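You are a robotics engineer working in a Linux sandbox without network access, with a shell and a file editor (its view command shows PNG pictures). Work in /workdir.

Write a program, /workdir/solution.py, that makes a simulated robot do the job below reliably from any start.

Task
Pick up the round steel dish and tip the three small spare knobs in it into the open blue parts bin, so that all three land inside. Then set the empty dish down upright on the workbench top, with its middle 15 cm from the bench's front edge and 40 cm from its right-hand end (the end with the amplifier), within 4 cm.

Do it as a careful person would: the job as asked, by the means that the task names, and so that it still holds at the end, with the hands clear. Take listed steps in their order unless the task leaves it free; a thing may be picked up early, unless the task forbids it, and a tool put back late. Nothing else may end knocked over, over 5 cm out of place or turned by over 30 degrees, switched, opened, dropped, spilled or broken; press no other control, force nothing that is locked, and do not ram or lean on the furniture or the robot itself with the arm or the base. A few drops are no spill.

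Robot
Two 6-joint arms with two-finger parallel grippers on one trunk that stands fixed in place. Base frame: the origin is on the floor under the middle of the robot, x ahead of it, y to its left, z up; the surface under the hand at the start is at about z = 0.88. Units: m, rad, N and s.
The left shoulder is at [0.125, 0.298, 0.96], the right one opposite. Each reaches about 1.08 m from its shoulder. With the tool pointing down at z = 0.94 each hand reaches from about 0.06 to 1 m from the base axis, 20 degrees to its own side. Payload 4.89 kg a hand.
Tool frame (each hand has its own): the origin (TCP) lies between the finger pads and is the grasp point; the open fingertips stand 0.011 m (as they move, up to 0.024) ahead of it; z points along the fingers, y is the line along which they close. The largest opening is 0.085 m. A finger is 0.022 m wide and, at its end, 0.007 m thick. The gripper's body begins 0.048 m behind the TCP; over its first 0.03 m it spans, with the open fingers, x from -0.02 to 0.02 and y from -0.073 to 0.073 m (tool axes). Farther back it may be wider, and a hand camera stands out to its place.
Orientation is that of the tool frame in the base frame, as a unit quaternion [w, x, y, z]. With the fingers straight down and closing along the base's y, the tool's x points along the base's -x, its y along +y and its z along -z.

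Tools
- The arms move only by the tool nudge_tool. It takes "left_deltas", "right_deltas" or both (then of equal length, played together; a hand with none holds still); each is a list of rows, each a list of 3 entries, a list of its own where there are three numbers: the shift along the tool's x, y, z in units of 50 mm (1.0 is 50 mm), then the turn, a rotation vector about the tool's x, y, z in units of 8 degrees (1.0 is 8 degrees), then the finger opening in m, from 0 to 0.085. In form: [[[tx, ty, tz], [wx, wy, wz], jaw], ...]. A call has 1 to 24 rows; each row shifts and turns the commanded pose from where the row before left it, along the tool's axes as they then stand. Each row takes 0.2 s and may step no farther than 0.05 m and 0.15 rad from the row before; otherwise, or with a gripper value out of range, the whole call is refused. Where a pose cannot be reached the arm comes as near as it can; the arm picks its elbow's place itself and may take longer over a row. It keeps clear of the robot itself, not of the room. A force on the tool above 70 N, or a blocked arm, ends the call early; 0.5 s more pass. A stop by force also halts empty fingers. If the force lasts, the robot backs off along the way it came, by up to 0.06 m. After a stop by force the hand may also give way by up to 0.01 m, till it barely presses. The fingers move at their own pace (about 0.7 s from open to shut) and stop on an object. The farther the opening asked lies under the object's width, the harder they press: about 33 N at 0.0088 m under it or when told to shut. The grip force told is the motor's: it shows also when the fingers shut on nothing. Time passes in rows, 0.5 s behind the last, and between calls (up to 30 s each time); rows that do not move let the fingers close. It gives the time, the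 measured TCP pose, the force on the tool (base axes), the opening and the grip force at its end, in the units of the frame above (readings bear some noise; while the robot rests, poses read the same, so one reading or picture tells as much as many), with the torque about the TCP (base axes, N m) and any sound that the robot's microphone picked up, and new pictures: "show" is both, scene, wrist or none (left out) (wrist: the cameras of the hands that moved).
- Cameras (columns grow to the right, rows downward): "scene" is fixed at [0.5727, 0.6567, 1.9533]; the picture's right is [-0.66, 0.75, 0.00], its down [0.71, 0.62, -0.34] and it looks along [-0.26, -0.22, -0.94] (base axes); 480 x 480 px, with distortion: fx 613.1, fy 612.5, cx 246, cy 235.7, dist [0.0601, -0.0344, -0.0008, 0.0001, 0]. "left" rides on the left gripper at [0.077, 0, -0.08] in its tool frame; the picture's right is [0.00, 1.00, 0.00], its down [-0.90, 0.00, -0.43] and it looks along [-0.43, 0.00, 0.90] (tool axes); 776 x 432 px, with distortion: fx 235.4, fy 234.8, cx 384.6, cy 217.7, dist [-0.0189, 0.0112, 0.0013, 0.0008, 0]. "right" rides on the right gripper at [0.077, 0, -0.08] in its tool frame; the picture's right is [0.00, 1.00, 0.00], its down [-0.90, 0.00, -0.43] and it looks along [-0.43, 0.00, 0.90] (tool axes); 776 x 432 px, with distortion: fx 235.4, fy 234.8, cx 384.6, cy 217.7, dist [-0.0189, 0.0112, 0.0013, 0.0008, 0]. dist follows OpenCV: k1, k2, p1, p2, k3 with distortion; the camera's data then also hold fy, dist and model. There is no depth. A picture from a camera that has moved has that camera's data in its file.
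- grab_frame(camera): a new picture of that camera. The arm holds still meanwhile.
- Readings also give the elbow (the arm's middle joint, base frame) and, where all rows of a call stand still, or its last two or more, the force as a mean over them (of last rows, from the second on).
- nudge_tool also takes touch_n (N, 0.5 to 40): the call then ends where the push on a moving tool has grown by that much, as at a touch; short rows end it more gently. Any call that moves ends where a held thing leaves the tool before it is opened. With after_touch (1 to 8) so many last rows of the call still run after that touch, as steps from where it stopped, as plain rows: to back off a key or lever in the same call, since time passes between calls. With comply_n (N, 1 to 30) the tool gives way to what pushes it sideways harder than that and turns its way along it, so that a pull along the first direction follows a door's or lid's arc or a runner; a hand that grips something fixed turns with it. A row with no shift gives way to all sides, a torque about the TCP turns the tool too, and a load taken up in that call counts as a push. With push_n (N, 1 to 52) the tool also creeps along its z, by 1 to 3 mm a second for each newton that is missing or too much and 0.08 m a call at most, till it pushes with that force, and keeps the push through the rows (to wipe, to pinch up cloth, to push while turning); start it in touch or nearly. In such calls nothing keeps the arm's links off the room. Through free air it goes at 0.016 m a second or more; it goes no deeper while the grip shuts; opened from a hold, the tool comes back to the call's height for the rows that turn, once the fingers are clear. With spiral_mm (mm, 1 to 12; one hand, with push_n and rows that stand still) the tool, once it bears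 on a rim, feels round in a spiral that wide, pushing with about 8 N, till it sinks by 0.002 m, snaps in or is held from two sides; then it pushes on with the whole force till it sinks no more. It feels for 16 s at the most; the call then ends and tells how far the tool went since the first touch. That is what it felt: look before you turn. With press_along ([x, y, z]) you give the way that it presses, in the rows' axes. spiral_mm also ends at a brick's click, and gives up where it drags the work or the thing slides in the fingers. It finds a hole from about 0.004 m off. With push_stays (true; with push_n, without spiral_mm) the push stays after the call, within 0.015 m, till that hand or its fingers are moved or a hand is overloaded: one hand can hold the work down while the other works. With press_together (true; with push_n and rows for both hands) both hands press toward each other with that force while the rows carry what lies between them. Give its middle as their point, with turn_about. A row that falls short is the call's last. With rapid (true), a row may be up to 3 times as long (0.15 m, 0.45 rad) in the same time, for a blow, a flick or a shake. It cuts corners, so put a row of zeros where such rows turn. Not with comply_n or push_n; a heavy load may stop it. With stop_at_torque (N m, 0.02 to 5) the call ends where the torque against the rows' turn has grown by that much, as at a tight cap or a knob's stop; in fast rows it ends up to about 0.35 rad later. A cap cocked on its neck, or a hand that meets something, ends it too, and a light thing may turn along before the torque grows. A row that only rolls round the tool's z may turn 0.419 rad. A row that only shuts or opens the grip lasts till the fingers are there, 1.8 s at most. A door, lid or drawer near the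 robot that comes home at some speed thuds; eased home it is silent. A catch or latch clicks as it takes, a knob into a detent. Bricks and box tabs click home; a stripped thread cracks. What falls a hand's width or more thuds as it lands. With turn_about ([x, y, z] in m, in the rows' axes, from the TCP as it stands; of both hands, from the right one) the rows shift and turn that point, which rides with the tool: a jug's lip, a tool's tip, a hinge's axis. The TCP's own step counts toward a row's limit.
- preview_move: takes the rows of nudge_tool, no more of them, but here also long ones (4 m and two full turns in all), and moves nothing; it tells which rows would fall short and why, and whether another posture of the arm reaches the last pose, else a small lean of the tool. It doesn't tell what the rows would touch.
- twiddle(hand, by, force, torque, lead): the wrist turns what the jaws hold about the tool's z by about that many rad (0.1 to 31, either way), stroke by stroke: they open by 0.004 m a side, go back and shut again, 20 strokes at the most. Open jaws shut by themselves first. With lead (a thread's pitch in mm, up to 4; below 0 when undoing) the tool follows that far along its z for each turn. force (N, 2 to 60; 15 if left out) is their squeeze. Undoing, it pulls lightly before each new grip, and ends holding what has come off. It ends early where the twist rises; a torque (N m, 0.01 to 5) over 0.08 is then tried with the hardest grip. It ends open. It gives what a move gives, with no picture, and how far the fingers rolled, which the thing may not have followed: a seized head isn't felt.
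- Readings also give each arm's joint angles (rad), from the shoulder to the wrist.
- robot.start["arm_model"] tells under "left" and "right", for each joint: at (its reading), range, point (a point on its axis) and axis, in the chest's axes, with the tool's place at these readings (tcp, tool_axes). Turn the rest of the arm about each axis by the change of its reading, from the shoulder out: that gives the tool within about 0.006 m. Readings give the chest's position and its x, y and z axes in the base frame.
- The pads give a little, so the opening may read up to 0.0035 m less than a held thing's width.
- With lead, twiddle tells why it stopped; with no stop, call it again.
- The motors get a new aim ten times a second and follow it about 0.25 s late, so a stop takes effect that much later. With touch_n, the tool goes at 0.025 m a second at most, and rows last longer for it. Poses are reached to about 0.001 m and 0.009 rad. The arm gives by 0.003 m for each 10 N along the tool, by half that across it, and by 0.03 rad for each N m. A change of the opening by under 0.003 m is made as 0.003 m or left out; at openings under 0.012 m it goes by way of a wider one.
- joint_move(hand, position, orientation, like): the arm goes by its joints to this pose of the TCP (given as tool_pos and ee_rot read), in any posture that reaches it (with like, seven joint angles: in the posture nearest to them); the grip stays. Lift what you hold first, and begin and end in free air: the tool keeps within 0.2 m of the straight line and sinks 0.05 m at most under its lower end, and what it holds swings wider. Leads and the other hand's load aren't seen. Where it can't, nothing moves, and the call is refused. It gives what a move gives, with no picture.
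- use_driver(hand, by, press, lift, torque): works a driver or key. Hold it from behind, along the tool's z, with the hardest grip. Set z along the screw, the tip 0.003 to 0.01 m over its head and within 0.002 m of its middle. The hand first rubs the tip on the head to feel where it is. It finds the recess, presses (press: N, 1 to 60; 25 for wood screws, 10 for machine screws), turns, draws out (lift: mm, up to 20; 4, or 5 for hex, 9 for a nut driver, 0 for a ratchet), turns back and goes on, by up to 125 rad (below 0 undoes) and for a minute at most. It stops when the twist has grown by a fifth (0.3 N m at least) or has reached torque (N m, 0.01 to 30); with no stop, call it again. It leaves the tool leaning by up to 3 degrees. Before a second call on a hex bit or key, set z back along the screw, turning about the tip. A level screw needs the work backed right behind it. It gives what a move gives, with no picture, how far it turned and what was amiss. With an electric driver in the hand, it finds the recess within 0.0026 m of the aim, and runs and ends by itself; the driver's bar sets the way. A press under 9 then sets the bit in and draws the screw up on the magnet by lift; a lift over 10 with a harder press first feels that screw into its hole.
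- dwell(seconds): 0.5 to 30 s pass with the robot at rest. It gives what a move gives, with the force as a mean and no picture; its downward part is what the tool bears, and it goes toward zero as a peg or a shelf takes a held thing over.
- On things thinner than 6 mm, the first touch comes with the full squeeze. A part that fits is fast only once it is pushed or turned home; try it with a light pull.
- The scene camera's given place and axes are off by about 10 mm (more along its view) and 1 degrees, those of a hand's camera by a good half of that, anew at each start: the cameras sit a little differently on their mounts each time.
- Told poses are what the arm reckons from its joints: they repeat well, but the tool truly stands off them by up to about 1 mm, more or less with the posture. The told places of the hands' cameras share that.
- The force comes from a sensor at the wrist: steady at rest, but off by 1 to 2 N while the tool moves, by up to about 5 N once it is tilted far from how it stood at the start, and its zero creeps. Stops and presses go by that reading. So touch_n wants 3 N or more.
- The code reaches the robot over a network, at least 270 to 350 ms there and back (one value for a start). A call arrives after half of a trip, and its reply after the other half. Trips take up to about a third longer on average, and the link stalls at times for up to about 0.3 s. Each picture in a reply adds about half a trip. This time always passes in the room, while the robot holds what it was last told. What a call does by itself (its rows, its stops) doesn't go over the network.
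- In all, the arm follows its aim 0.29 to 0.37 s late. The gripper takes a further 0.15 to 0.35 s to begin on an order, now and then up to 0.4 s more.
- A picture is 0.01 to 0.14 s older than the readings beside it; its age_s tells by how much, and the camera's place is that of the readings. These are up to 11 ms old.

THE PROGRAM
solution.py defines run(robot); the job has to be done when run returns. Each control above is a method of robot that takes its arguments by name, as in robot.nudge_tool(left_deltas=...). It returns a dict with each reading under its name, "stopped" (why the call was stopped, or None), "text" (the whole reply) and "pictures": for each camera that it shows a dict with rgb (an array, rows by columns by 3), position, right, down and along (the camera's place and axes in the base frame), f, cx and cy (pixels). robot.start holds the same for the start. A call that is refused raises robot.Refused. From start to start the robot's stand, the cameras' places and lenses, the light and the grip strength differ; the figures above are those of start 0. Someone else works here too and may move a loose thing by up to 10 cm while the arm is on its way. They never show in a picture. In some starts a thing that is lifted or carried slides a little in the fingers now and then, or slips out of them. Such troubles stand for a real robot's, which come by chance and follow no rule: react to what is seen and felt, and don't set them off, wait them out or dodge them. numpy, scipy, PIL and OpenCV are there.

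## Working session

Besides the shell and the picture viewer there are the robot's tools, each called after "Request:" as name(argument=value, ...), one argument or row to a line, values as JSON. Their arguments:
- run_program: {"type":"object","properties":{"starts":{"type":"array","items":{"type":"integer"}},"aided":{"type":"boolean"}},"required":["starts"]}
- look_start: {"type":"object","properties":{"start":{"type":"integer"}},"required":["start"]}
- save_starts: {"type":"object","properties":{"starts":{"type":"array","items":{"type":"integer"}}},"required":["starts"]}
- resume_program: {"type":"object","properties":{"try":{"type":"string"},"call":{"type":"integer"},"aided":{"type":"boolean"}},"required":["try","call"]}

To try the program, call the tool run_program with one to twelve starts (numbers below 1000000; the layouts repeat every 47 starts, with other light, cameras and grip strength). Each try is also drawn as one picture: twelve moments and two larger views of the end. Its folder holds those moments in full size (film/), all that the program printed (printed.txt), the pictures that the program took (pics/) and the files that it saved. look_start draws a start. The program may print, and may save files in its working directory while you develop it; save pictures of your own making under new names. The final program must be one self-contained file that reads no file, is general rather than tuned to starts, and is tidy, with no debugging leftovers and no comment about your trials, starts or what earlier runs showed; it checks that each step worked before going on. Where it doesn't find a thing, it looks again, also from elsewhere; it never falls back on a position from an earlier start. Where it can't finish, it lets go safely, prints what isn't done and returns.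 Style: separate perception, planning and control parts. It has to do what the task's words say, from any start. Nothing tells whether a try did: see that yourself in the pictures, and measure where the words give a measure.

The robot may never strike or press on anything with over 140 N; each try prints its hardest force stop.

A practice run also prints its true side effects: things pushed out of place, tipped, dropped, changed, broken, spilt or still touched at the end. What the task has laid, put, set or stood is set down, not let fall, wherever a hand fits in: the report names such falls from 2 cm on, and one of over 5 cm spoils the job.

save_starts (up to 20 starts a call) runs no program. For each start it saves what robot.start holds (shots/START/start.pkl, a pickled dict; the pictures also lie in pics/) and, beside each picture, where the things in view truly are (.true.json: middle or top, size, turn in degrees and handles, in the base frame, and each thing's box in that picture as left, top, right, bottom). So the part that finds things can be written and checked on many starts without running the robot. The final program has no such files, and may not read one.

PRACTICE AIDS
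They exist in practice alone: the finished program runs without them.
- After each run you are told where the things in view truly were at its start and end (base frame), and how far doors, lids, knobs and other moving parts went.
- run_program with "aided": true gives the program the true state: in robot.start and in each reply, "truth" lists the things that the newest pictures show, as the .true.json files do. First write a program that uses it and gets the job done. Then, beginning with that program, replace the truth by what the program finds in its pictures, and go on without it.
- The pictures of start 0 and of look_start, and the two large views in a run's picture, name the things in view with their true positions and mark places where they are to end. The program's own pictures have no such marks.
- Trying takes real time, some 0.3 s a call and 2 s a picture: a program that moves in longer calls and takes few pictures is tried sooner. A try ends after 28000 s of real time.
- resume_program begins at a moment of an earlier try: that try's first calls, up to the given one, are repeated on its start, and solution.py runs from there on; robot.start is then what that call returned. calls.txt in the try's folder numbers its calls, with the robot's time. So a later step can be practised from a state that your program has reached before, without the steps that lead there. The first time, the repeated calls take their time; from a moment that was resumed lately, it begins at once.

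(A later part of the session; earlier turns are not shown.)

```bash
cd /workdir; cat src/p2_things.py
```

```text
def disc_mean(image, weight, inner, outer):
    """Weighted mean of an image over a ring (radii in cells) about each cell, and the ring's mean weight."""
    radius = np.linalg.norm(lattice(span(outer, 1), span(outer, 1)), axis=-1)
    kernel = ((radius >= inner) & (radius <= outer)).astype(np.float32)
    total, share = (cv2.filter2D(i, -1, kernel / kernel.sum(), borderType=cv2.BORDER_CONSTANT)
                    for i in (image * weight, weight))
    return total / np.maximum(share, 1e-3), share


def tops(score, points, least, apart, most):
    """The points of the highest scores above least, no nearer to each other than apart."""
    score, found = score.copy(), []
    while len(found) < most and score.max() > least:
        found.append(points[np.unravel_index(score.argmax(), score.shape)])
        score[np.linalg.norm(points - found[-1], axis=-1) < apart] = -np.inf
    return found


def best_of(findings, least=-np.inf):
    """The (score, thing) with the highest score above least, or None."""
    return max((f for f in findings if f is not None and f[0] > least), key=lambda f: f[0], default=None)


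def reach_plan(z, cell):
    """Points at one height all over the arms' reach."""
    return lattice(0.6 + span(0.7, cell), span(1.3, cell), [z])[:, :, 0]


def dish_outline_score(view, edges, frames):
    """How well the rim and the far side of the floor of a dish at these frames run along edges."""
    rim, rim_seen = view.along_edges(edges, place(frames, ring(DISH_RADIUS + 0.0005, 0, 48)))
    floor_ring = ring(DISH_FLOOR_RADIUS, -DISH_DEPTH, 32)
    floor, floor_seen = view.along_edges(edges, place(frames, floor_ring))
    far = floor_ring[:, :2] @ place(np.linalg.inv(frames[0]), view.position[None])[0, :2] < 0
    return ((rim.sum(axis=-1) + 0.5 * floor[..., far].sum(axis=-1))
            / max(rim_seen[0].sum() + 0.5 * floor_seen[0, far].sum(), 36))


def resting(rows):
    """Frames of a dish that bears on the bench, from rows of x, y and, if it leans, its turns about x and y."""
    rows = np.pad(rows, ((0, 0), (0, 5 - rows.shape[1])))
    rotations = turn(rows[:, 2:])
    return pose(rotations, np.c_[rows[:, :2], BENCH_Z - (rotations[:, 2] @ DISH_SKIN.T).min(axis=1)])


def find_dish(view, cell=0.006):
    """The frame of the dish (origin in its rim's middle) where it stands or leans: (score, frame); or None."""
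    points = reach_plan(RIM_Z, cell)
    tint, warmth, clear = view.sample(points, np.ptp(view.colour, axis=-1), view.warmth, view.clear)
    inside, seen = disc_mean(np.minimum(tint, 0.7), clear, 0, 0.055 / cell)
    around, _ = disc_mean(np.minimum(np.abs(warmth), 0.7), clear, 0.085 / cell, 0.11 / cell)
    greyer = (around - inside) * (seen > 0.5)
    coarse, fine = view.edges(1.6), view.edges(0.8)

    def fit(start, offsets, steps):
        trials = start + np.vstack([0 * start, offsets.reshape(-1, len(start))])
        start = trials[dish_outline_score(view, coarse, resting(trials)).argmax()]
        best, score = peak(lambda rows: dish_outline_score(view, fine, resting(rows)), start, steps)
        contrast = greyer.flat[np.linalg.norm(points[..., :2] - best[:2], axis=-1).argmin()]
        return score * min(contrast / 0.3, 1), resting(best[None])[0]

    found = [fit(guess[:2], lattice(span(0.03, 0.003), span(0.03, 0.003)), 0.002)
             for guess in tops(greyer, points, 0.15, 0.05, 8)]
    leans = lattice(span(0.02, 0.004), span(0.02, 0.004), span(0.36, 0.09), span(0.36, 0.09))
    for score, frame in sorted(found, key=lambda f: -f[0])[:2]:
        if 0.1 < score < 0.6:
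            score, frame = fit(np.r_[frame[:2, 3], 0, 0], leans, [0.002, 0.002, 0.03, 0.03])
            found.append((score - 0.12, frame))
    return best_of(found, 0.5)


def find_held_dish(view, tool, side):
    """The dish's frame while it is pinched: it may have swung about the pads or slid along them."""
    nominal = np.linalg.inv(pinch(side))

    def frames(slips):
        return tool @ pose(turn(slips[:, :3]), np.outer(slips[:, 3], UP)) @ nominal

    def score(edges, slips):
        fit = dish_outline_score(view, edges, frames(np.vstack([np.zeros(4), slips])))[1:]
        return fit - 0.3 * np.sum(slips[:, :3] ** 2, axis=1)

    coarse, fine = view.edges(3.0), view.edges(1.0)
    slips = lattice(span(0.24, 0.04), span(0.4, 0.04), span(0.24, 0.04), [0.0, 0.006, 0.012]).reshape(-1, 4)
    steps = np.array([0.02, 0.02, 0.02, 0.003])
    found = []
    for start in tops(score(coarse, slips), slips, 0.0, 0.07, 4):
        start, _ = peak(lambda rows: score(coarse, rows), start, steps, shrink=2)
        slip, fit = peak(lambda rows: score(fine, rows), start, steps / 2, shrink=3)
        found.append((fit, frames(slip[None])[0]))
    return best_of(found, 0.3)


def find_knobs_in_dish(view, dish):
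    """The middles of the knobs that lie in the dish with this frame."""
    spots = lattice(span(0.054, 0.0015), span(0.054, 0.0015), [KNOB_HEIGHT - DISH_DEPTH]).reshape(-1, 3)
    spots = spots[np.linalg.norm(spots[:, :2], axis=1) < DISH_FLOOR_RADIUS - 0.008]
    edges = view.edges(1.0)
    for radius, z in [(DISH_RADIUS, 0), (DISH_RADIUS - 0.003, 0), (DISH_FLOOR_RADIUS, -DISH_DEPTH)]:
        own_edge = np.round(view.project(place(dish, ring(radius, z, 90)))).astype(np.int32)
        cv2.polylines(edges, [own_edge], True, (0, 0), max(3, round(1.2 / np.linalg.norm(dish[:3, 3] - view.position))))
    tops_of_knobs = np.array([spots[:, None] + ring(radius, 0, 24) for radius in (0.01, 0.0112, KNOB_RADIUS)])
    fit, seen = view.along_edges(edges, place(dish, tops_of_knobs))
    scores = (fit.sum(axis=-1) / np.maximum(seen.sum(axis=-1), 18)).max(axis=0)
    return tops(scores, place(dish, spots), 0.37, 0.022, KNOB_COUNT)


class Bin:
    """The bin's frame (x from its low end to its high end), the evidence for that direction, its knobs."""

    def __init__(self, frame, lead):
        self.frame, self.lead, self.contents = frame, lead, []


def bin_faces():
    """The bin's floor and walls as quadrilaterals in its own frame."""
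    corners = np.array([[-1, -1, 0], [1, -1, 0], [1, 1, 0], [-1, 1, 0]])
    foot = corners * [BIN_LENGTH / 2 - 0.005, BIN_WIDTH / 2 - 0.005, 0]
    brim = corners * [BIN_LENGTH / 2 - 0.001, BIN_WIDTH / 2 - 0.002, 0] + BIN_HEIGHT * UP
    low = foot + (brim - foot) * BIN_LOW_END / BIN_HEIGHT
    walls = [[foot[i], foot[i + 1], brim[i + 1], brim[i]] for i in range(3)]
    return np.array([foot, *walls, [foot[3], foot[0], low[0], low[3]]])


def blueness(view):
    return view.colour[..., 2] - view.colour[..., :2].max(axis=-1)


class BinOutline:
    """Compares the blue in a picture, round a place, with the outline that the bin would have."""

    PLANE, CELL, HALF = BENCH_Z + BIN_HEIGHT / 2, 0.003, 0.4
    FACES = bin_faces()
    LABEL = np.array([[-0.116, -0.053, 0.039], [-0.116, 0.053, 0.039], [-0.116, 0.053, 0.063],
                      [-0.116, -0.053, 0.063]])

    def __init__(self, view, middle):
        self.camera, self.middle = view.position, np.array([*middle[:2], self.PLANE])
        axis = span(self.HALF, self.CELL)
        blue, clear = view.sample(self.middle + lattice(axis, axis, [0.0])[:, :, 0], blueness(view), view.clear)
        self.evidence = np.clip((blue - 0.06) / 0.06, -1, 1) * clear

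    def _covered(self, frame):
        def draw(face, value):
            rays = place(frame, face) - self.camera
            hits = self.camera + rays * (self.PLANE - self.camera[2]) / np.minimum(rays[:, 2:], -0.01)
            cells = (hits - self.middle)[:, 1::-1] / self.CELL + len(mask) // 2
            cv2.fillConvexPoly(mask, np.round(cells * 16).astype(np.int32), value, shift=4)

        mask = np.zeros_like(self.evidence)
        for face in self.FACES:
            draw(face, 1)
        if dot(self.camera - frame[:3, 3], frame[:3, 0]) < -BIN_LENGTH / 2:
            draw(self.LABEL, 0)
        return mask

    def score(self, frames):
        """How much blue, less how much else, the bin would cover at each frame."""
        return np.array([np.vdot(self._covered(frame), self.evidence) for frame in frames])

    def fit(self, frame, shrink=5):
        """The best frame near this one: (score, frame)."""
        def frames(rows):
            return level(np.insert(rows[:, :2], 2, BENCH_Z, 1), rows[:, 2])

        start = [*frame[:2, 3], np.arctan2(frame[1, 0], frame[0, 0])]
        best, score = peak(lambda rows: self.score(frames(rows)), start, [0.016, 0.016, 0.16], shrink)
        return score, frames(best[None])[0]

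    def agreement(self, frame):
        """How far the two outlines overlap, and how much of the bin is in sight; both from 0 to 1."""
        covered, blue = self._covered(frame) > 0, self.evidence > 0
        near, seen = ndimage.binary_dilation(covered, iterations=10), self.evidence != 0
        return ((blue & covered).sum() / max(((blue & near) | (covered & seen)).sum(), 1),
                (covered & seen).sum() / max(covered.sum(), 1))


def find_bin(view, known=None, cell=0.008):
    """The blue bin: (score, bin); or None. What is known of it helps to tell its ends apart."""
    points = reach_plan(BinOutline.PLANE, cell)
    blue, = view.sample(points, (blueness(view) > 0.3) * view.clear)
    share, _ = disc_mean(blue, np.ones_like(blue), 0, 0.13 / cell)
    for middle in tops(share, points, 0.2, 0.3, 1):
        outline = BinOutline(view, middle)
        _, rough = best_of(outline.fit(level(middle, yaw), shrink=2) for yaw in np.radians(np.arange(0, 360, 45)))
        (score, frame), (other_score, other) = (outline.fit(rough @ level(np.zeros(3), yaw)) for yaw in (0.0, np.pi))
        lead = (score - other_score) * outline.agreement(frame)[1] ** 4
        if known is not None:
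            lead += known.lead * dot(known.frame[:3, 0], frame[:3, 0])
        found = Bin(frame if lead > 0 else other, abs(lead))
        overlap, in_sight = outline.agreement(found.frame)
        return best_of([(overlap - 0.2 * (1 - in_sight), found)], 0.78)


def bin_has_moved(view, frame, least_in_sight, tolerance):
    """Whether the picture, where it shows enough of the place, speaks against a bin at this frame."""
    outline = BinOutline(view, frame[:3, 3])
    if outline.agreement(frame)[1] < least_in_sight:
        return False
    _, fitted = outline.fit(frame, shrink=4)
    corners = BinOutline.FACES.reshape(-1, 3)
    shift = np.linalg.norm(place(fitted, corners) - place(frame, corners), axis=-1).max()
    DEBUG(f"check_bin overlap {outline.agreement(fitted)[0]:.2f} sight {outline.agreement(frame)[1]:.2f} shift {shift:.3f}")
    return shift > tolerance or outline.agreement(fitted)[0] < 0.75


def find_knobs_in_bin(view, frame, cell=0.0015):
    """The middles of the knobs that lie in the bin: the spots on its floor that lack its blue."""
    spots = lattice(span(BIN_LENGTH / 2 - 0.006, cell), span(BIN_WIDTH / 2 - 0.005, cell), [KNOB_HEIGHT])[:, :, 0]
    points = place(frame, spots)
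    colour, clear = view.sample(points, np.exp(view.colour), view.clear)
    blue = colour[..., 2] - colour[..., :2].max(axis=-1)
    around = np.minimum(ndimage.grey_closing(blue, round(0.05 / cell)), np.median(blue))
    depth = ndimage.distance_transform_edt(np.pad((blue < 0.45 * around) & (clear > 0.5), 1))[1:-1, 1:-1] * cell
    return tops(depth, points, 0.004, 0.019, 12)


class Bench:
    """The bench top: its front right corner, the way along its front to the left, and the way inward."""

    def __init__(self, x, y, inward_angle):
        self.corner = np.array([x, y, BENCH_Z])
        self.inward, self.along = heading(inward_angle), heading(inward_angle + np.pi / 2)

    def spot(self, from_right_end, from_front):
        return self.corner + from_right_end * self.along + from_front * self.inward

    def measure(self, point):
        return dot(point - self.corner, self.along), dot(point - self.corner, self.inward)


def find_bench(view, dish):
    """The bench's corner, from the two edges where its wood ends: (score, bench); or None."""
    def wood_edge(starts, inward, along, stations, gap):
        from_outside = dot(view.position - starts, inward) < 0
        line = (starts - np.outer(from_outside, BENCH_THICKNESS * UP))[:, None] + stations[:, None] * along[:, None]
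        (inner, outer), clear = view.sample(np.array([line + gap * inward[:, None], line - gap * inward[:, None]]),
                                            view.warmth, view.clear)
        seen = clear.prod(axis=0)
        return (np.tanh((inner - outer) / 0.2) * seen).sum(axis=-1) / np.maximum(seen.sum(axis=-1), len(stations) / 2)

    def both_edges(rows, gap):
        corners = np.insert(rows[:, :2], 2, BENCH_Z, 1)
        inward, along = heading(rows[:, 2]), heading(rows[:, 2] + np.pi / 2)
        return np.array([wood_edge(corners, inward, along, np.linspace(0.02, 0.9, 80), gap),
                         wood_edge(corners, along, inward, np.linspace(0.02, 0.45, 40), gap)])

    # The front edge passes between the dish and the robot.
    foot = np.append(dish[:2, 3], BENCH_Z)
    angles, depths = lattice(np.radians(np.arange(-90, 90, 1.0)), np.arange(0.04, 0.5, 0.006)).reshape(-1, 2).T
    starts = foot - depths[:, None] * heading(angles)
    scores = wood_edge(starts, heading(angles), heading(angles + np.pi / 2), span(0.6, 0.025), 0.012)
    front = np.argmax(scores * (dot(starts, heading(angles)) > 0.1))
    corners = starts[front] - np.arange(0.1, 1.5, 0.005)[:, None] * heading(angles[front] + np.pi / 2)
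    rows = np.c_[corners[:, :2], np.full(len(corners), angles[front])]
    best = rows[both_edges(rows, 0.012)[1].argmax()]
    for gap in (0.008, 0.004):
        best, _ = peak(lambda rows: both_edges(rows, gap).sum(axis=0), best, [0.004, 0.004, 0.008], shrink=3)
    bench = Bench(*best)
    away = np.linalg.norm(view.position - bench.corner)
    return best_of([(both_edges(best[None], 0.008).min() - 0.3 * away, bench)], 0.45)


def find_strays(view, bench, cell=0.0015):
    """The middles of knobs on the bench's free front part: small spots, greyer and paler or darker than the wood."""
    strip = lattice(0.6 + span(0.52, cell), 0.16 + span(0.17, cell), [KNOB_HEIGHT / 2])[:, :, 0]
    points = bench.corner + strip @ [bench.along, bench.inward, UP]
    light, warmth, clear = view.sample(points, view.light, view.warmth, view.clear)
    (wood_light, _), (wood_warmth, _) = (disc_mean(i, clear, 0.018 / cell, 0.04 / cell) for i in (light, warmth))
    greyer, paler = 1 - warmth / np.maximum(wood_warmth, 0.2), light - wood_light
    odd = (greyer > 0.1) & (greyer + np.maximum(paler, -0.7 * paler) > 0.7)
    inside, seen = disc_mean(odd, clear, 0, KNOB_RADIUS / cell)
    around, seen_around = disc_mean(odd, clear, 0.02 / cell, 0.03 / cell)
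    off_border = ndimage.binary_erosion(np.ones_like(odd), iterations=round(0.035 / cell))
    usable = off_border & (seen_around > 0.4) & (unit(view.position - points)[..., 2] > 0.6)
    return tops((inside * seen - 1.5 * around) * usable, points, 0.32, 0.02, KNOB_COUNT)
```

```bash
cd /workdir; cat src/p3_kin.py src/p4_plan.py
```

```text
class ArmModel:
    """Closed-form inverse kinematics of one arm, in the posture that it starts in."""

    JOINTS = [0, 1, 3, 4, 5, 6]

    def __init__(self, start, hand):
        model = start["arm_model"][hand]
        chest = np.array(start["chest position"])
        point = np.array(model["point"])[self.JOINTS] + chest
        axis = unit(np.array(model["axis"])[self.JOINTS])
        tool = pose(np.array(model["tool_axes"]).T, np.array(model["tcp"]) + chest)
        self.at = np.array(model["at"])[self.JOINTS]
        self.range = np.array(model["range"])[self.JOINTS]
        self.base, normal = point[0], axis[1]
        self.hand_length = dot(tool[:3, 3] - point[4], tool[:3, 2])
        wrist = tool[:3, 3] - self.hand_length * tool[:3, 2]
        flat = point - np.outer(point @ normal, normal)
        self.upper = np.linalg.norm(flat[2] - flat[1])
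        self.fore = np.linalg.norm(flat[3] - flat[2])
        self.offset = dot(wrist - self.base, normal)
        self.wrist_length = np.linalg.norm(wrist - point[4])
        link = unit(wrist - point[4])
        self.shoulder_side = np.sign(np.cross(wrist - self.base, normal)[2])
        self.wrist_side = np.sign(dot(link, np.cross(normal, tool[:3, 2])))
        self.signs = np.sign([axis[0, 2], 1, dot(axis[2], normal), dot(axis[3], normal),
                              dot(axis[4], link), dot(axis[5], tool[:3, 2])])
        self.zero = self._solve(tool)[0]

    def _solve(self, tools):
        """Angles between the links, the joints' places, and the reach left over."""
        def angle(a, b, about):
            return np.arctan2(dot(np.cross(a, b), about), dot(a, b))

        z = tools[..., :3, 2]
        wrist = tools[..., :3, 3] - self.hand_length * z
        out = wrist - self.base
        radius = np.hypot(out[..., 0], out[..., 1])
        bearing = np.arctan2(out[..., 1], out[..., 0]) + self.shoulder_side * np.arccos(
            np.clip(self.offset / radius, -1, 1))
        normal = heading(bearing)
        link = self.wrist_side * unit(np.cross(normal, z))
        knuckle = wrist - self.wrist_length * link
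        forearm_end = knuckle - self.offset * normal
        span = np.linalg.norm(forearm_end - self.base, axis=-1)[..., None]
        along = (forearm_end - self.base) / span
        near = (span ** 2 + self.upper ** 2 - self.fore ** 2) / (2 * span)
        rise = np.sqrt(np.maximum(self.upper ** 2 - near ** 2, 0))
        elbow = self.base + near * along + rise * self.shoulder_side * np.cross(along, normal)
        upper, fore = elbow - self.base, forearm_end - elbow
        angles = np.stack([bearing, angle(UP, upper, normal), angle(upper, fore, normal),
                           angle(fore, link, normal), angle(normal, z, link),
                           angle(link, tools[..., :3, 0], z)], axis=-1)
        joints = dict(elbow=elbow, forearm_end=forearm_end, knuckle=knuckle, wrist=wrist,
                      normal=normal, link=link)
        return angles, joints, self.upper + self.fore - span[..., 0]

    def solve(self, tools):
        """Joint readings within the ranges, the joints' places and the reach left over."""
        angles, joints, spare = self._solve(tools)
        middle = self.range.mean(axis=1)
        return middle + wrap(self.at + self.signs * (angles - self.zero) - middle), joints, spare


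def pinch(side):
    """The tool's pose in the dish's frame (origin in the rim's middle, x toward the fingers)."""
    z = -np.cos(DISH_FLARE) * UP - np.sin(DISH_FLARE) * heading(0.0)
    x = np.array([0.0, side, 0.0])
    return pose(np.column_stack([x, np.cross(z, x), z]), PINCH_RADIUS * heading(0.0) + PINCH_DEPTH * z)


def level(position, yaw):
    return pose(turn(np.multiply.outer(yaw, UP)), position)


def pointing_down(position, yaw=0.0):
    return level(position, yaw) @ np.diag([-1.0, 1.0, -1.0, 1.0])


def backed_off(tool, length):
    return shifted(tool, -length * tool[..., :3, 2])


def at_height(frame, z):
    return shifted(frame, np.multiply.outer(z - frame[..., 2, 3], UP))


def crowding(dishes, knobs):
    """How much the knobs are in the way of the inner finger, for dish frames with x toward the fingers."""
    cost = np.zeros(dishes.shape[:-2])
    for knob in knobs:
        radial, aside, _ = place(np.linalg.inv(dishes), knob[None])[..., 0, :].T
        gap = np.hypot(np.maximum(0.042 - radial, 0), np.maximum(np.abs(aside) - 0.011, 0)) - KNOB_RADIUS
        cost += np.where(gap < -0.003, 5.0, np.maximum(0.008 - gap, 0) * 60)
    return cost


class Planner:
    """Chooses the poses of one arm: within its reach and joint ranges, and clear of the room."""

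    HAND_BALLS = np.array([[0, 0, -0.19, 0.045], [0, 0, -0.14, 0.048], [0, 0.03, -0.09, 0.04],
                           [0, -0.03, -0.09, 0.04], [0, 0.03, -0.05, 0.025], [0, -0.03, -0.05, 0.025],
                           [0.077, 0, -0.10, 0.032]])
    FINGER_BALLS, FINGER_RADIUS = np.array([[0, 0.028, 0.005], [0, -0.028, 0.005]]), 0.024
    TILTS = np.radians([42, 48, 53, 58, 63, 68, 77, 86, 95, 104])
    SAFE_TILT, BRINK = np.radians(50), np.radians(68)
    LIP_HEIGHT = 0.04
    LIP_ANGLES = np.radians([180, 150, -150, 120, -120, 90, -90])
    LEADS = np.array([0.0, 0.05, 0.10, 0.16, 0.22])
    MARGIN = 0.016
    TURN_COST = 0.5

    def __init__(self, model, bench):
        self.model, self.bench = model, bench

    def _arm_balls(self, tools, joints):
        """Middles and radii of balls that hold the forearm, the wrist and the hand."""
        elbow, end = joints["elbow"], joints["forearm_end"]
        links = [(0.6 * elbow + 0.4 * end, 0.055), (0.3 * elbow + 0.7 * end, 0.055), (end, 0.062),
                 (joints["knuckle"], 0.066), (joints["wrist"], 0.066)]
        middles = np.concatenate([np.stack([p for p, _ in links], axis=-2),
                                  place(tools, self.HAND_BALLS[:, :3])], axis=-2)
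        return middles, np.r_[[r for _, r in links], self.HAND_BALLS[:, 3]]

    def _rise_over_bin(self, points, radii, parts_bin, margin=MARGIN):
        """How far balls have to go up to clear the bin's walls by the margin."""
        x, y, z = np.moveaxis(place(np.linalg.inv(parts_bin.frame), points), -1, 0)
        past_sides, past_ends = np.abs(y) - BIN_WIDTH / 2, np.abs(x) - BIN_LENGTH / 2
        walls = [(past_ends, np.maximum(past_sides, -past_sides - 0.006), BIN_HEIGHT),
                 (np.maximum(x - BIN_LENGTH / 2, BIN_LENGTH / 2 - 0.015 - x), past_sides, BIN_HEIGHT),
                 (np.abs(x + BIN_LENGTH / 2 - 0.003) - 0.003, past_sides, BIN_LOW_END),
                 (past_ends, past_sides, KNOB_HEIGHT + 0.006)]
        reach, rise = radii + margin, -np.inf
        for dx, dy, top in walls:
            gap = np.hypot(np.maximum(dx, 0), np.maximum(dy, 0))
            above = top + np.sqrt(np.maximum(reach ** 2 - gap ** 2, 0)) - z
            rise = np.maximum(rise, np.where(gap < reach, above, -np.inf))
        return rise.max(axis=-1)

    def _rise(self, tools, joints, parts_bin):
        """How far the arm has to go up to clear the bin, the bench and the clutter at its back."""
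        middles, radii = self._arm_balls(tools, joints)
        depth = (middles - self.bench.corner) @ self.bench.inward + radii
        clutter = np.interp(depth, [-0.03, 0.0, 0.26, 0.30, 0.48, 0.56], [-0.06, 0.0, 0.0, 0.04, 0.12, 0.42])
        over_bench = (BENCH_Z + clutter + radii + self.MARGIN - middles[..., 2]).max(axis=-1)
        return np.max([over_bench, self._rise_over_bin(middles, radii, parts_bin),
                       self._rise_over_bin(place(tools, self.FINGER_BALLS), self.FINGER_RADIUS, parts_bin)], axis=0)

    def _self_gap(self, tools, joints):
        """Distance of the hand from the arm's own foot, upper arm and forearm."""
        hand = place(tools, self.HAND_BALLS[:, :3])
        side = self.model.offset * joints["normal"]
        base = np.broadcast_to(self.model.base, side.shape)
        gap = np.inf
        for a, b, radius in [(base - 0.2 * UP, base, 0.08), (base + side, joints["elbow"] + side, 0.07),
                             (joints["elbow"], joints["forearm_end"], 0.045)]:
            a, axis = a[..., None, :], (b - a)[..., None, :]
            s = np.clip(dot(hand - a, axis) / dot(axis, axis), 0, 1)[..., None]
            gap = np.minimum(gap, np.linalg.norm(hand - a - s * axis, axis=-1) - radius)
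        return (gap - self.HAND_BALLS[:, 3]).min(axis=-1)

    def _slacks(self, paths, parts_bin):
        """Whether the joints run smoothly, and the room to each limit: (room, least, least planned, ample)."""
        q, joints, spare = self.model.solve(paths)
        to_limit = np.minimum(q - self.model.range[:, 0], self.model.range[:, 1] - q)[..., [0, 1, 3, 4, 5]]
        from_axis = np.linalg.norm((joints["wrist"] - self.model.base)[..., :2], axis=-1)
        smooth = np.abs(np.diff(q, axis=-2)).max(axis=(-2, -1), initial=0) < 1.0
        return smooth, [(spare, 0.003, 0.008, 0.05), (np.abs(np.sin(q[..., 4])), 0.28, 0.3, 0.7),
                        (to_limit.min(axis=-1), 0.04, 0.06, 0.3), (from_axis, 0.19, 0.2, 0.3),
                        (self.model.range[2, 1] - q[..., 2], 0.04, 0.06, 0.3),
                        (self._self_gap(paths, joints), 0.012, 0.015, 0.05),
                        (-self._rise(paths, joints, parts_bin), -0.008, -0.002, 0.0)]

    def cost(self, paths, parts_bin):
        """Awkwardness of paths of tool poses (..., steps, 4, 4); infinite where one can't be run."""
        smooth, slacks = self._slacks(paths, parts_bin)
        total = np.where(smooth, 0.0, np.inf)
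        for room, _, least, ample in slacks:
            lack = (ample - room.min(axis=-1)) / (ample - least)
            total = total + np.where(lack > 1, np.inf, np.maximum(lack, 0) ** 2)
        return total

    def effort(self, start, ends):
        """The cost of the widest joint turn between poses."""
        return self.TURN_COST * np.abs(self.model.solve(ends)[0] - self.model.solve(start)[0]).max(axis=-1)

    def can_run(self, start, waypoints, parts_bin, grip=None, most_tilt=SAFE_TILT):
        """Whether the way keeps within all limits, or at least gets no nearer to one than it begins."""
        path = np.concatenate([[start], through(start, waypoints, grip, step=0.02, angle=0.15)])
        smooth, slacks = self._slacks(path, parts_bin)
        if grip is not None:
            dishes = path @ np.linalg.inv(grip)
            skin = place(dishes, DISH_SKIN)
            slacks += [(-self._rise_over_bin(skin, 0.0, parts_bin, self.MARGIN / 2), 0.0),
                       (skin[..., 2].min(axis=-1) - BENCH_Z, 0.012), (dishes[:, 2, 2], np.cos(most_tilt))]
        return smooth and all(room.min() >= min(least, room[0] - 0.001) and room[-1] >= least
                              for room, least, *_ in slacks)

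    def route(self, start, end, parts_bin, grip=None):
        """Waypoints of a way through free air from start to end, as low as may be; or None."""
        held = np.eye(4) if grip is None else grip
        first, last = start @ np.linalg.inv(held), end @ np.linalg.inv(held)
        high = max(first[2, 3], last[2, 3], TRAVEL_Z if grip is None else CARRY_Z)
        top_first, top_last = at_height(first, high), at_height(last, high)
        ways = []
        if grip is not None and first[2, 3] > last[2, 3] + 0.05:
            ways += [[part_way(top_first, top_last, share), part_way(at_height(first, last[2, 3]), last, share + 0.15)]
                     for share in (0.0, 0.15, 0.3, 0.45, 0.6)]
        spans = [(first, last), (top_first, last), (top_first, top_last)]
        ways += [list(span_) for span_ in spans]
        # The wrist may have to turn the long way round.
        for a, b in spans:
            halfway = part_way(a, b, 0.5)
            ways += [[a, pose(turn(np.pi * axis) @ halfway[:3, :3], halfway[:3, 3]), b]
                     for axis in (UP, (halfway @ held)[:3, 2])]
        for way in ways:
            way = [b @ held for a, b in zip([first, *way], [*way, last]) if not np.allclose(a, b)] or [end]
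            if self.can_run(start, way, parts_bin, grip):
                return way
        return None

    def viewpoints(self, start, target, in_sight, parts_bin, grip=None):
        """Poses from which the hand's camera looks down on a place, best first, no two from one spot."""
        yaws = np.radians(np.arange(0, 360, 15))
        if grip is None:
            sideways = unit(np.cross(target - self.model.base, UP))
            leans = turn(np.outer(np.radians([0, 18, 32]), sideways))
            rotations = (leans[:, None] @ pointing_down(np.zeros(3), yaws)[:, :3, :3]).reshape(-1, 3, 3)
        else:
            rotations = (level(np.zeros(3), yaws) @ grip)[:, :3, :3]
        offsets = lattice(span(0.18, 0.06), span(0.18, 0.06), [0.31, 0.38]).reshape(-1, 3)
        eyes = np.append(target[:2], BENCH_Z) + offsets @ [self.bench.along, self.bench.inward, UP]
        tools = pose(rotations, eyes[:, None] - rotations @ CAMERA_ON_TOOL)
        costs = (self.cost(tools[:, :, None], parts_bin) + self.effort(start, tools) + 12 * (1 - in_sight(tools))
                 + np.linalg.norm(offsets[:, :2] * [10, 25], axis=1)[:, None]).ravel()
        used = []
        for i in np.argsort(costs)[:min(np.isfinite(costs).sum(), 400)]:
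            eye, rotation = np.unravel_index(i, tools.shape[:2])
            if (all(np.linalg.norm(eyes[eye] - other) > 0.08 for other in used)
                    and self.route(start, tools[eye, rotation], parts_bin, grip) is not None):
                used.append(eyes[eye])
                yield tools[eye, rotation]

    def _tipped(self, spots, tilts):
        """The dish's frames as it is tipped toward spots on the bench: about its middle first, then its lip."""
        ahead = np.maximum(DISH_RADIUS * np.cos(tilts) - 0.018, 0)
        lips = pose(turn(np.outer(tilts, [0, 1, 0])), np.outer(ahead, heading(0.0)))
        return spots[:, None] @ lips @ pose(np.eye(3), -DISH_RADIUS * heading(0.0))

    def _pour_spots(self, parts_bin):
        """Places and directions of the lip from which knobs land inside, and their cost per metre of fall."""
        x, y, bearing = lattice(span(0.08, 0.01), span(0.03, 0.005), np.radians(np.arange(0, 360, 15))).reshape(-1, 3).T
        spots = parts_bin.frame @ level(np.c_[x, y, 0 * x], bearing)
        landings = place(spots, lattice([0.0, 0.025], span(0.027, 0.027), [0.0]).reshape(-1, 3))
        inside = place(np.linalg.inv(parts_bin.frame), landings)
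        room = np.minimum(BIN_LENGTH / 2 - 0.008 - np.abs(inside[..., 0] + 0.004),
                          BIN_WIDTH / 2 - 0.006 - np.abs(inside[..., 1])).min(axis=1)
        hazard = 30 + 300 * np.maximum(0.032 - room, 0)
        for thing in parts_bin.contents:
            apart = np.linalg.norm((landings - thing)[..., :2], axis=-1).min(axis=1)
            hazard += 700 * np.maximum(0.045 - apart, 0)
        spots, hazard, bearing = (values[room > 0.021] for values in (spots, hazard, bearing))
        skin = place(self._tipped(spots, self.TILTS[self.TILTS >= self.BRINK][:3:2]), DISH_SKIN)
        cost = hazard * np.maximum(self._rise_over_bin(skin, 0.0, parts_bin).max(axis=-1), self.LIP_HEIGHT)
        best = np.concatenate([group[np.argsort(cost[group])[:10]]
                               for group in (np.flatnonzero(bearing == b) for b in np.unique(bearing))])
        return spots[best], hazard[best]

    def pours(self, grip, parts_bin, count=30):
        """The best ways to tip the dish, as low in the bin as it goes: (cost, tool poses till it is empty)."""
        spots, hazard = self._pour_spots(parts_bin)
        # Where reach is short, the tipping begins nearer to the arm along the bench.
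        nearer = self.bench.along * np.sign((self.model.base - parts_bin.frame[:3, 3]) @ self.bench.along)
        early = np.interp(self.TILTS, [self.TILTS[0], np.radians(60)], [1, 0])
        dishes = shifted(self._tipped(spots, self.TILTS)[:, None], np.outer(self.LEADS, early)[..., None] * nearer)
        rise = np.maximum(self._rise_over_bin(place(dishes, DISH_SKIN), 0.0, parts_bin), self.LIP_HEIGHT)
        rise[..., 0] = np.maximum(rise[..., 0], BIN_HEIGHT + self.MARGIN)
        tools = dishes[:, :, None] @ level(np.zeros(3), -self.LIP_ANGLES)[:, None] @ grip
        raised = shifted(tools, rise[:, :, None, :, None] * UP)
        rise = rise[:, :, None] + np.maximum(self._rise(raised, self.model.solve(raised)[1], parts_bin), 0)
        rise[..., 1:] = np.maximum(rise[..., 1:], rise[..., :-1] - 0.04)
        tools = shifted(tools, rise[..., None] * UP)
        fall = rise[..., (self.TILTS > self.BRINK) & (self.TILTS < self.TILTS[-1])].mean(axis=-1)
        off_bench = (dishes[..., :3, 3] - self.bench.corner) @ self.bench.inward < 0.05
        cost = (self.cost(tools, parts_bin) + hazard[:, None, None] * fall + 5 * self.LEADS[:, None]
                + 0.3 * np.abs(np.sin(self.LIP_ANGLES)) + 3.0 * off_bench.any(axis=-1)[..., None]
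                + np.where(fall > 0.19, np.inf, 0)).ravel()
        tools = tools.reshape(len(cost), -1, 4, 4)
        found = []
        for i in np.argsort(cost)[:np.isfinite(cost).sum()]:
            if (all(np.linalg.norm(tools[i, 0, :3, :3] - other[0, :3, :3]) > 0.1 for _, other in found)
                    and self.can_run(tools[i, 0], tools[i], parts_bin, grip, most_tilt=np.pi)):
                found.append((cost[i], tools[i]))
                if len(found) == count:
                    break
        return found

    def pinches(self, dish, knobs, parts_bin):
        """The ways to take the dish by its wall, best first: (cost, side, tool pose)."""
        frames = dish @ level(np.zeros(3), np.radians(np.arange(0, 360, 10)))
        found = []
        for side in (1, -1):
            tools = frames @ pinch(side)
            paths = np.stack([backed_off(tools, STANDOFF), backed_off(tools, STANDOFF / 2), tools,
                              shifted(tools, 0.07 * UP), at_height(tools, CARRY_Z)], axis=1)
            costs = self.cost(paths, parts_bin) + crowding(frames, knobs)
            found += [(cost, side, tool) for cost, tool in zip(costs, tools) if np.isfinite(cost)]
        return sorted(found, key=lambda option: option[0])

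    def pour_from(self, start, grip, parts_bin, pours):
        """Ways from a pose with the dish held through a pour, best first: (approach, pour)."""
        for _, pour in sorted(pours, key=lambda option: option[0] + self.effort(start, option[1][0])):
            approach = self.route(start, pour[0], parts_bin, grip)
            if approach is not None:
                yield approach, pour

    def takings(self, start, dish, knobs, parts_bin, pours=None):
        """Ways to the dish, best first: (approach, side, pinching pose). With pours, one of them has to follow."""
        options = []
        for cost, side, tool in self.pinches(dish, knobs, parts_bin):
            cost += 0.2 * self.effort(start, tool)
            if pours is None:
                options.append((cost, side, tool, None))
            elif pours[side]:
                firsts = np.array([pour[0] for _, pour in pours[side]])
                options += [(cost + pour_cost + effort, side, tool, pour[0])
                            for (pour_cost, pour), effort in zip(pours[side], self.effort(tool, firsts))]
        for _, side, tool, then in sorted(options, key=lambda option: option[0])[:400]:
            if then is None or self.route(shifted(tool, HOVER * UP), then, parts_bin, pinch(side)) is not None:
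                approach = self.route(start, backed_off(tool, STANDOFF), parts_bin)
                if approach is not None:
                    yield approach, side, tool

    def placings(self, start, grip, spot, parts_bin):
        """Ways to stand the held dish on a spot, best first: (approach, tool pose when it stands)."""
        tools = level(np.array([*spot[:2], RIM_Z]), np.radians(np.arange(0, 360, 10))) @ grip
        paths = np.stack([shifted(tools, HOVER * UP), tools, backed_off(tools, STANDOFF)], axis=1)
        costs = self.cost(paths, parts_bin) + self.effort(start, tools)
        for i in np.argsort(costs)[:np.isfinite(costs).sum()]:
            approach = self.route(start, paths[i, 0], parts_bin, grip)
            if approach is not None:
                yield approach, tools[i]

    def knob_grips(self, start, foot, obstacles, parts_bin):
        """Ways to put the fingertips round a knob, past (middle, radius) obstacles, best first: (approach, pose)."""
        yaws, leans = lattice(np.radians(np.arange(0, 360, 15)), np.radians([0, 25, -25])).reshape(-1, 2).T
        tips = foot + np.outer(0.003 + FINGER_WIDTH / 2 * np.abs(np.sin(leans)), UP)
        tools = backed_off(pointing_down(tips, yaws) @ pose(turn(np.outer(leans, [0, 1, 0])), np.zeros(3)), FINGERTIP)
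        paths = np.stack([backed_off(tools, STANDOFF), tools], axis=1)
        costs = self.cost(paths, parts_bin) + self.effort(start, tools) + 4 * np.abs(leans)
        fingers = place(tools, lattice(span(FINGER_WIDTH / 2, FINGER_WIDTH / 2), np.array([-0.5, 0.5]) * KNOB_JAW,
                                       [-0.015, FINGERTIP]).reshape(-1, 3))
        costs += 100 * np.maximum((fingers - self.bench.corner) @ self.bench.inward - 0.26, 0).max(axis=-1)
        for middle, radius in obstacles:
            gap = np.linalg.norm((fingers - middle)[..., :2], axis=-1).min(axis=-1) - radius
            costs += np.where(gap < 0.003, np.inf, 200 * np.maximum(0.02 - gap, 0))
        for i in np.argsort(costs)[:np.isfinite(costs).sum()]:
            approach = self.route(start, paths[i, 0], parts_bin)
            if approach is not None:
                yield approach, tools[i]

    def free_spot(self, near, lumps, parts_bin):
        """The nearest place along the bench where the dish would stand clear of the bin and of small things."""
        spots = self.bench.spot(np.arange(0.25, 0.8, 0.025)[:, None], GOAL_FROM_FRONT)
        things = [(parts_bin.frame[:3, 3], BIN_LENGTH / 2 + 0.03), *((lump, DISH_RADIUS) for lump in lumps)]
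        room = np.min([np.linalg.norm((spots - middle)[:, :2], axis=1) - radius for middle, radius in things], axis=0)
        return spots[np.argmin(np.linalg.norm(spots - near, axis=1) + 20 * np.maximum(DISH_RADIUS - room, 0))]
```

```bash
cd /workdir; cat src/p5_control.py; cat dev/wrap.py
```

```text
class Trouble(Exception):
    """A step did not work."""


class Dropped(Trouble):
    """The dish has left the fingers, where it had this frame."""

    def __init__(self, frame):
        super().__init__("the dish slipped out of the fingers")
        self.frame = frame


class Hindered(Trouble):
    """The held dish has to be stood aside before the job can go on."""


class Hand:
    """Moves one arm along paths of tool poses and checks that it got there."""

    ROWS = 24
    EMPTY_OPENING = 0.0013

    def __init__(self, robot, name):
        self.robot, self.name = robot, name
        self.outward = 1 if name == "left" else -1
        self.reading = robot.start
        self.jaw = OPEN_JAW
        self.grip = None  # the tool's pose in the frame of the held dish
        self.mount_error = self.last_look = None

    def read(self, what):
        return self.reading[f"{self.name}_{what}"]

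    @property
    def tool(self):
        w, x, y, z = self.read("ee_rot")
        return pose(Rotation.from_quat([x, y, z, w]).as_matrix(), self.read("tool_pos"))

    @property
    def holding(self):
        return self.grip is not None

    @property
    def gripping(self):
        return self.jaw == 0 and self.read("opening") > self.EMPTY_OPENING

    def _rows(self, path):
        rows = []
        for a, b in zip([self.tool, *path], path):
            step = np.linalg.inv(a) @ b
            rows.append([(step[:3, 3] / 0.05).tolist(), (rotvec_of(step[:3, :3]) / np.radians(8)).tolist(),
                         float(self.jaw)])
        return {f"{self.name}_deltas": rows}

    def can_reach(self, waypoints):
        path = through(self.tool, waypoints, self.grip)
        samples = [part[-1] for part in np.array_split(path, min(len(path), self.ROWS))]
        try:
            return "fall short" not in self.robot.preview_move(**self._rows(samples))["text"]
        except self.robot.Refused:
            return False

    def _calls(self, path):
        return np.array_split(path, int(np.ceil(len(path) / self.ROWS)))

    def _send(self, path, **options):
        try:
            self.reading = self.robot.nudge_tool(**self._rows(path), **options)
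        except self.robot.Refused as refusal:
            raise Trouble(f"a move was refused: {refusal}") from refusal
        if self.holding and ("left the tool" in (self.reading["stopped"] or "") or not self.gripping):
            frame, self.grip = self.tool @ np.linalg.inv(self.grip), None
            raise Dropped(frame)

    def follow(self, path):
        """Runs through free air along closely spaced poses."""
        for part in self._calls(path):
            self._send(part)
            if (self.reading["stopped"] or distance(self.tool, part[-1]) > 0.008
                    or angle_between(self.tool, part[-1]) > 0.04):
                raise Trouble(f"the {self.name} arm stopped short: {self.reading['stopped'] or 'no reach'}")

    def go(self, *waypoints, step=0.04, angle=0.11):
        self.follow(through(self.tool, waypoints, self.grip, step=step, angle=angle, eased=self.holding))

    def feel(self, end, force, step=0.005):
        """Goes slowly toward a pose; tells whether it touched something on the way."""
        for part in self._calls(between(self.tool, end, step=step)):
            self._send(part, touch_n=force)
            if self.reading["stopped"]:
                return True
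        return False

    def open(self, opening):
        self.jaw, self.grip = opening, None
        self._send([self.tool])

    def shut(self):
        """Shuts the fingers; tells whether something is between them."""
        self.jaw = 0.0
        self._send([self.tool])
        return self.gripping

    def look(self, picture=None):
        picture = picture or self.robot.grab_frame(camera=self.name)["pictures"][self.name]
        opening = min(self.read("opening"), OPEN_JAW)
        if self.mount_error is None and opening > OPEN_JAW - 0.002:
            self.mount_error = find_mount_error(View(picture), self.tool, opening)
        view = View(picture, np.zeros(3) if self.mount_error is None else self.mount_error)
        view.hide_gripper(self.tool, opening)
        self.last_look = view, self.tool
        return view

    def in_sight(self, points, tools):
        """The share of the points that the camera would see from each tool pose, past what is in its way."""
        view, tool = self.last_look
        return view.sample(place(tool @ np.linalg.inv(tools), points), view.clear)[0].mean(axis=-1)


import pickle, traceback
np.set_printoptions(precision=3, suppress=True, linewidth=200)
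TR = {}; ST = dict(t=0, n=0, tool=None, opening=0.085, T0=None); LOGF = open('log.txt', 'w')
def DEBUG(text, **k):
    out = ['t%.0f' % ST['t'], text]
    if 'bin' in k and 'knob bin' in TR:
        b = TR['knob bin']; F = k['bin'].frame
        out += ['err', ((F[:2, 3] - b['centre'][:2]) * 1000).round(), '%.0f' % np.degrees(wrap(np.arctan2(F[1, 0], F[0, 0]) - np.radians(b['yaw'] + 90))), (place(np.linalg.inv(F), np.reshape(k['bin'].contents, (-1, 3)))[:, :2] * 1000).round().tolist()]
    if 'dish' in k and TR: out += ['err', ((k['dish'][:2] - TR['steel parts dish']['centre'][:2]) * 1000).round()]
    if 'grip' in k:
        G = k['grip']; N = min((pinch(s) for s in (1, -1)), key=lambda n: angle_between(n, G)); D = np.linalg.inv(N) @ G
        out += ['slip', np.degrees(rotvec_of(D[:3, :3])).round(), (D[:3, 3] * 1000).round()]
        if 'steel parts dish' in TR:
            r = ST['last']; w, x, y, z = r['left_ee_rot']; T = pose(Rotation.from_quat([x, y, z, w]).as_matrix(), r['left_tool_pos'])
            out += ['true', ((place(np.linalg.inv(T), np.array([TR['steel parts dish']['centre']]))[0] - place(np.linalg.inv(N), -0.021 * UP[None])[0]) * 1000).round(), 'o %.1f F %.0f' % (r['left_opening'] * 1000, r['left_grip_force'])]
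    if 'pour' in k:
        tools, G, pb = k['pour']; D = np.linalg.inv(pb.frame) @ tools @ np.linalg.inv(G); n = D[-1, :3, 2]; ld = -unit(UP - n * n[2]); l = np.linalg.inv(D[-1, :3, :3]) @ ld
        out += ['lip', ((D[7, :3, 3] + 0.074 * D[7, :3, :3] @ l) * 1000).round(), 'psi %.0f phi %.0f' % (np.degrees(np.arctan2(n[1], n[0])), np.degrees(np.arctan2(l[1], l[0])))]
    if 'knobs' in k and 'knob bin' in TR:
        b = TR['knob bin']; Fi = np.linalg.inv(level(np.array([*b['centre'][:2], 0.88]), np.radians(b['yaw'] + 90)))
        for n in ('white', 'black', 'cream', 'brown', 'gold'):
            t = TR.get(n + ' spare knob')
            if t: out += [n[:2], (place(Fi, np.array([t['centre']]))[0] * 1000).round().astype(int).tolist(), t['tilt'], t['yaw']]
    print(*out, file=LOGF, flush=True)
class Proxy:
    def __init__(s, r): s.r = r; s.start = r.start; s.Refused = r.Refused; s.note(r.start); pickle.dump(r.start, open('start.pkl', 'wb'))
    def note(s, x):
        ST['t'] = x.get('time_s', ST['t'])
        for t in x.get('truth', []) or []:
            o = TR.get(t['name']); TR[t['name']] = t
            if o and t['name'] == 'knob bin' and np.abs(np.subtract(o['centre'], t['centre'])).max() > 0.002: DEBUG(f"TRUE bin moved {o['centre']} {o['yaw']} -> {t['centre']} {t['yaw']}")
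    def __getattr__(s, name):
        def call(**k):
            x = getattr(s.r, name)(**k); s.note(x)
            if 'left_tool_pos' in x: ST['last'] = x
            if name == 'grab_frame':
                y = dict(x); y['TR'] = dict(TR); y['reading'] = {a: b for a, b in ST.get('last', s.start).items() if a not in ('pictures',)}
                pickle.dump(y, open('%02d.pkl' % ST['n'], 'wb')); ST['n'] += 1
            if name == 'preview_move' and 'fall short' in x['text']: DEBUG('preview: ' + x['text'][:200])
            if name == 'nudge_tool':
                h = [l for l in x['text'].split('\n') if 'heard' in l]
                if x['stopped'] or h: DEBUG(f"stopped {str(x['stopped'])[:90]} {' '.join(h)[:70]} at {np.array(x['left_tool_pos'])} open {x['left_opening']}")
            return x
        return call
_run = run
def run(robot):
    try: _run(Proxy(robot))
    except Exception: print(traceback.format_exc()[-900:])
```

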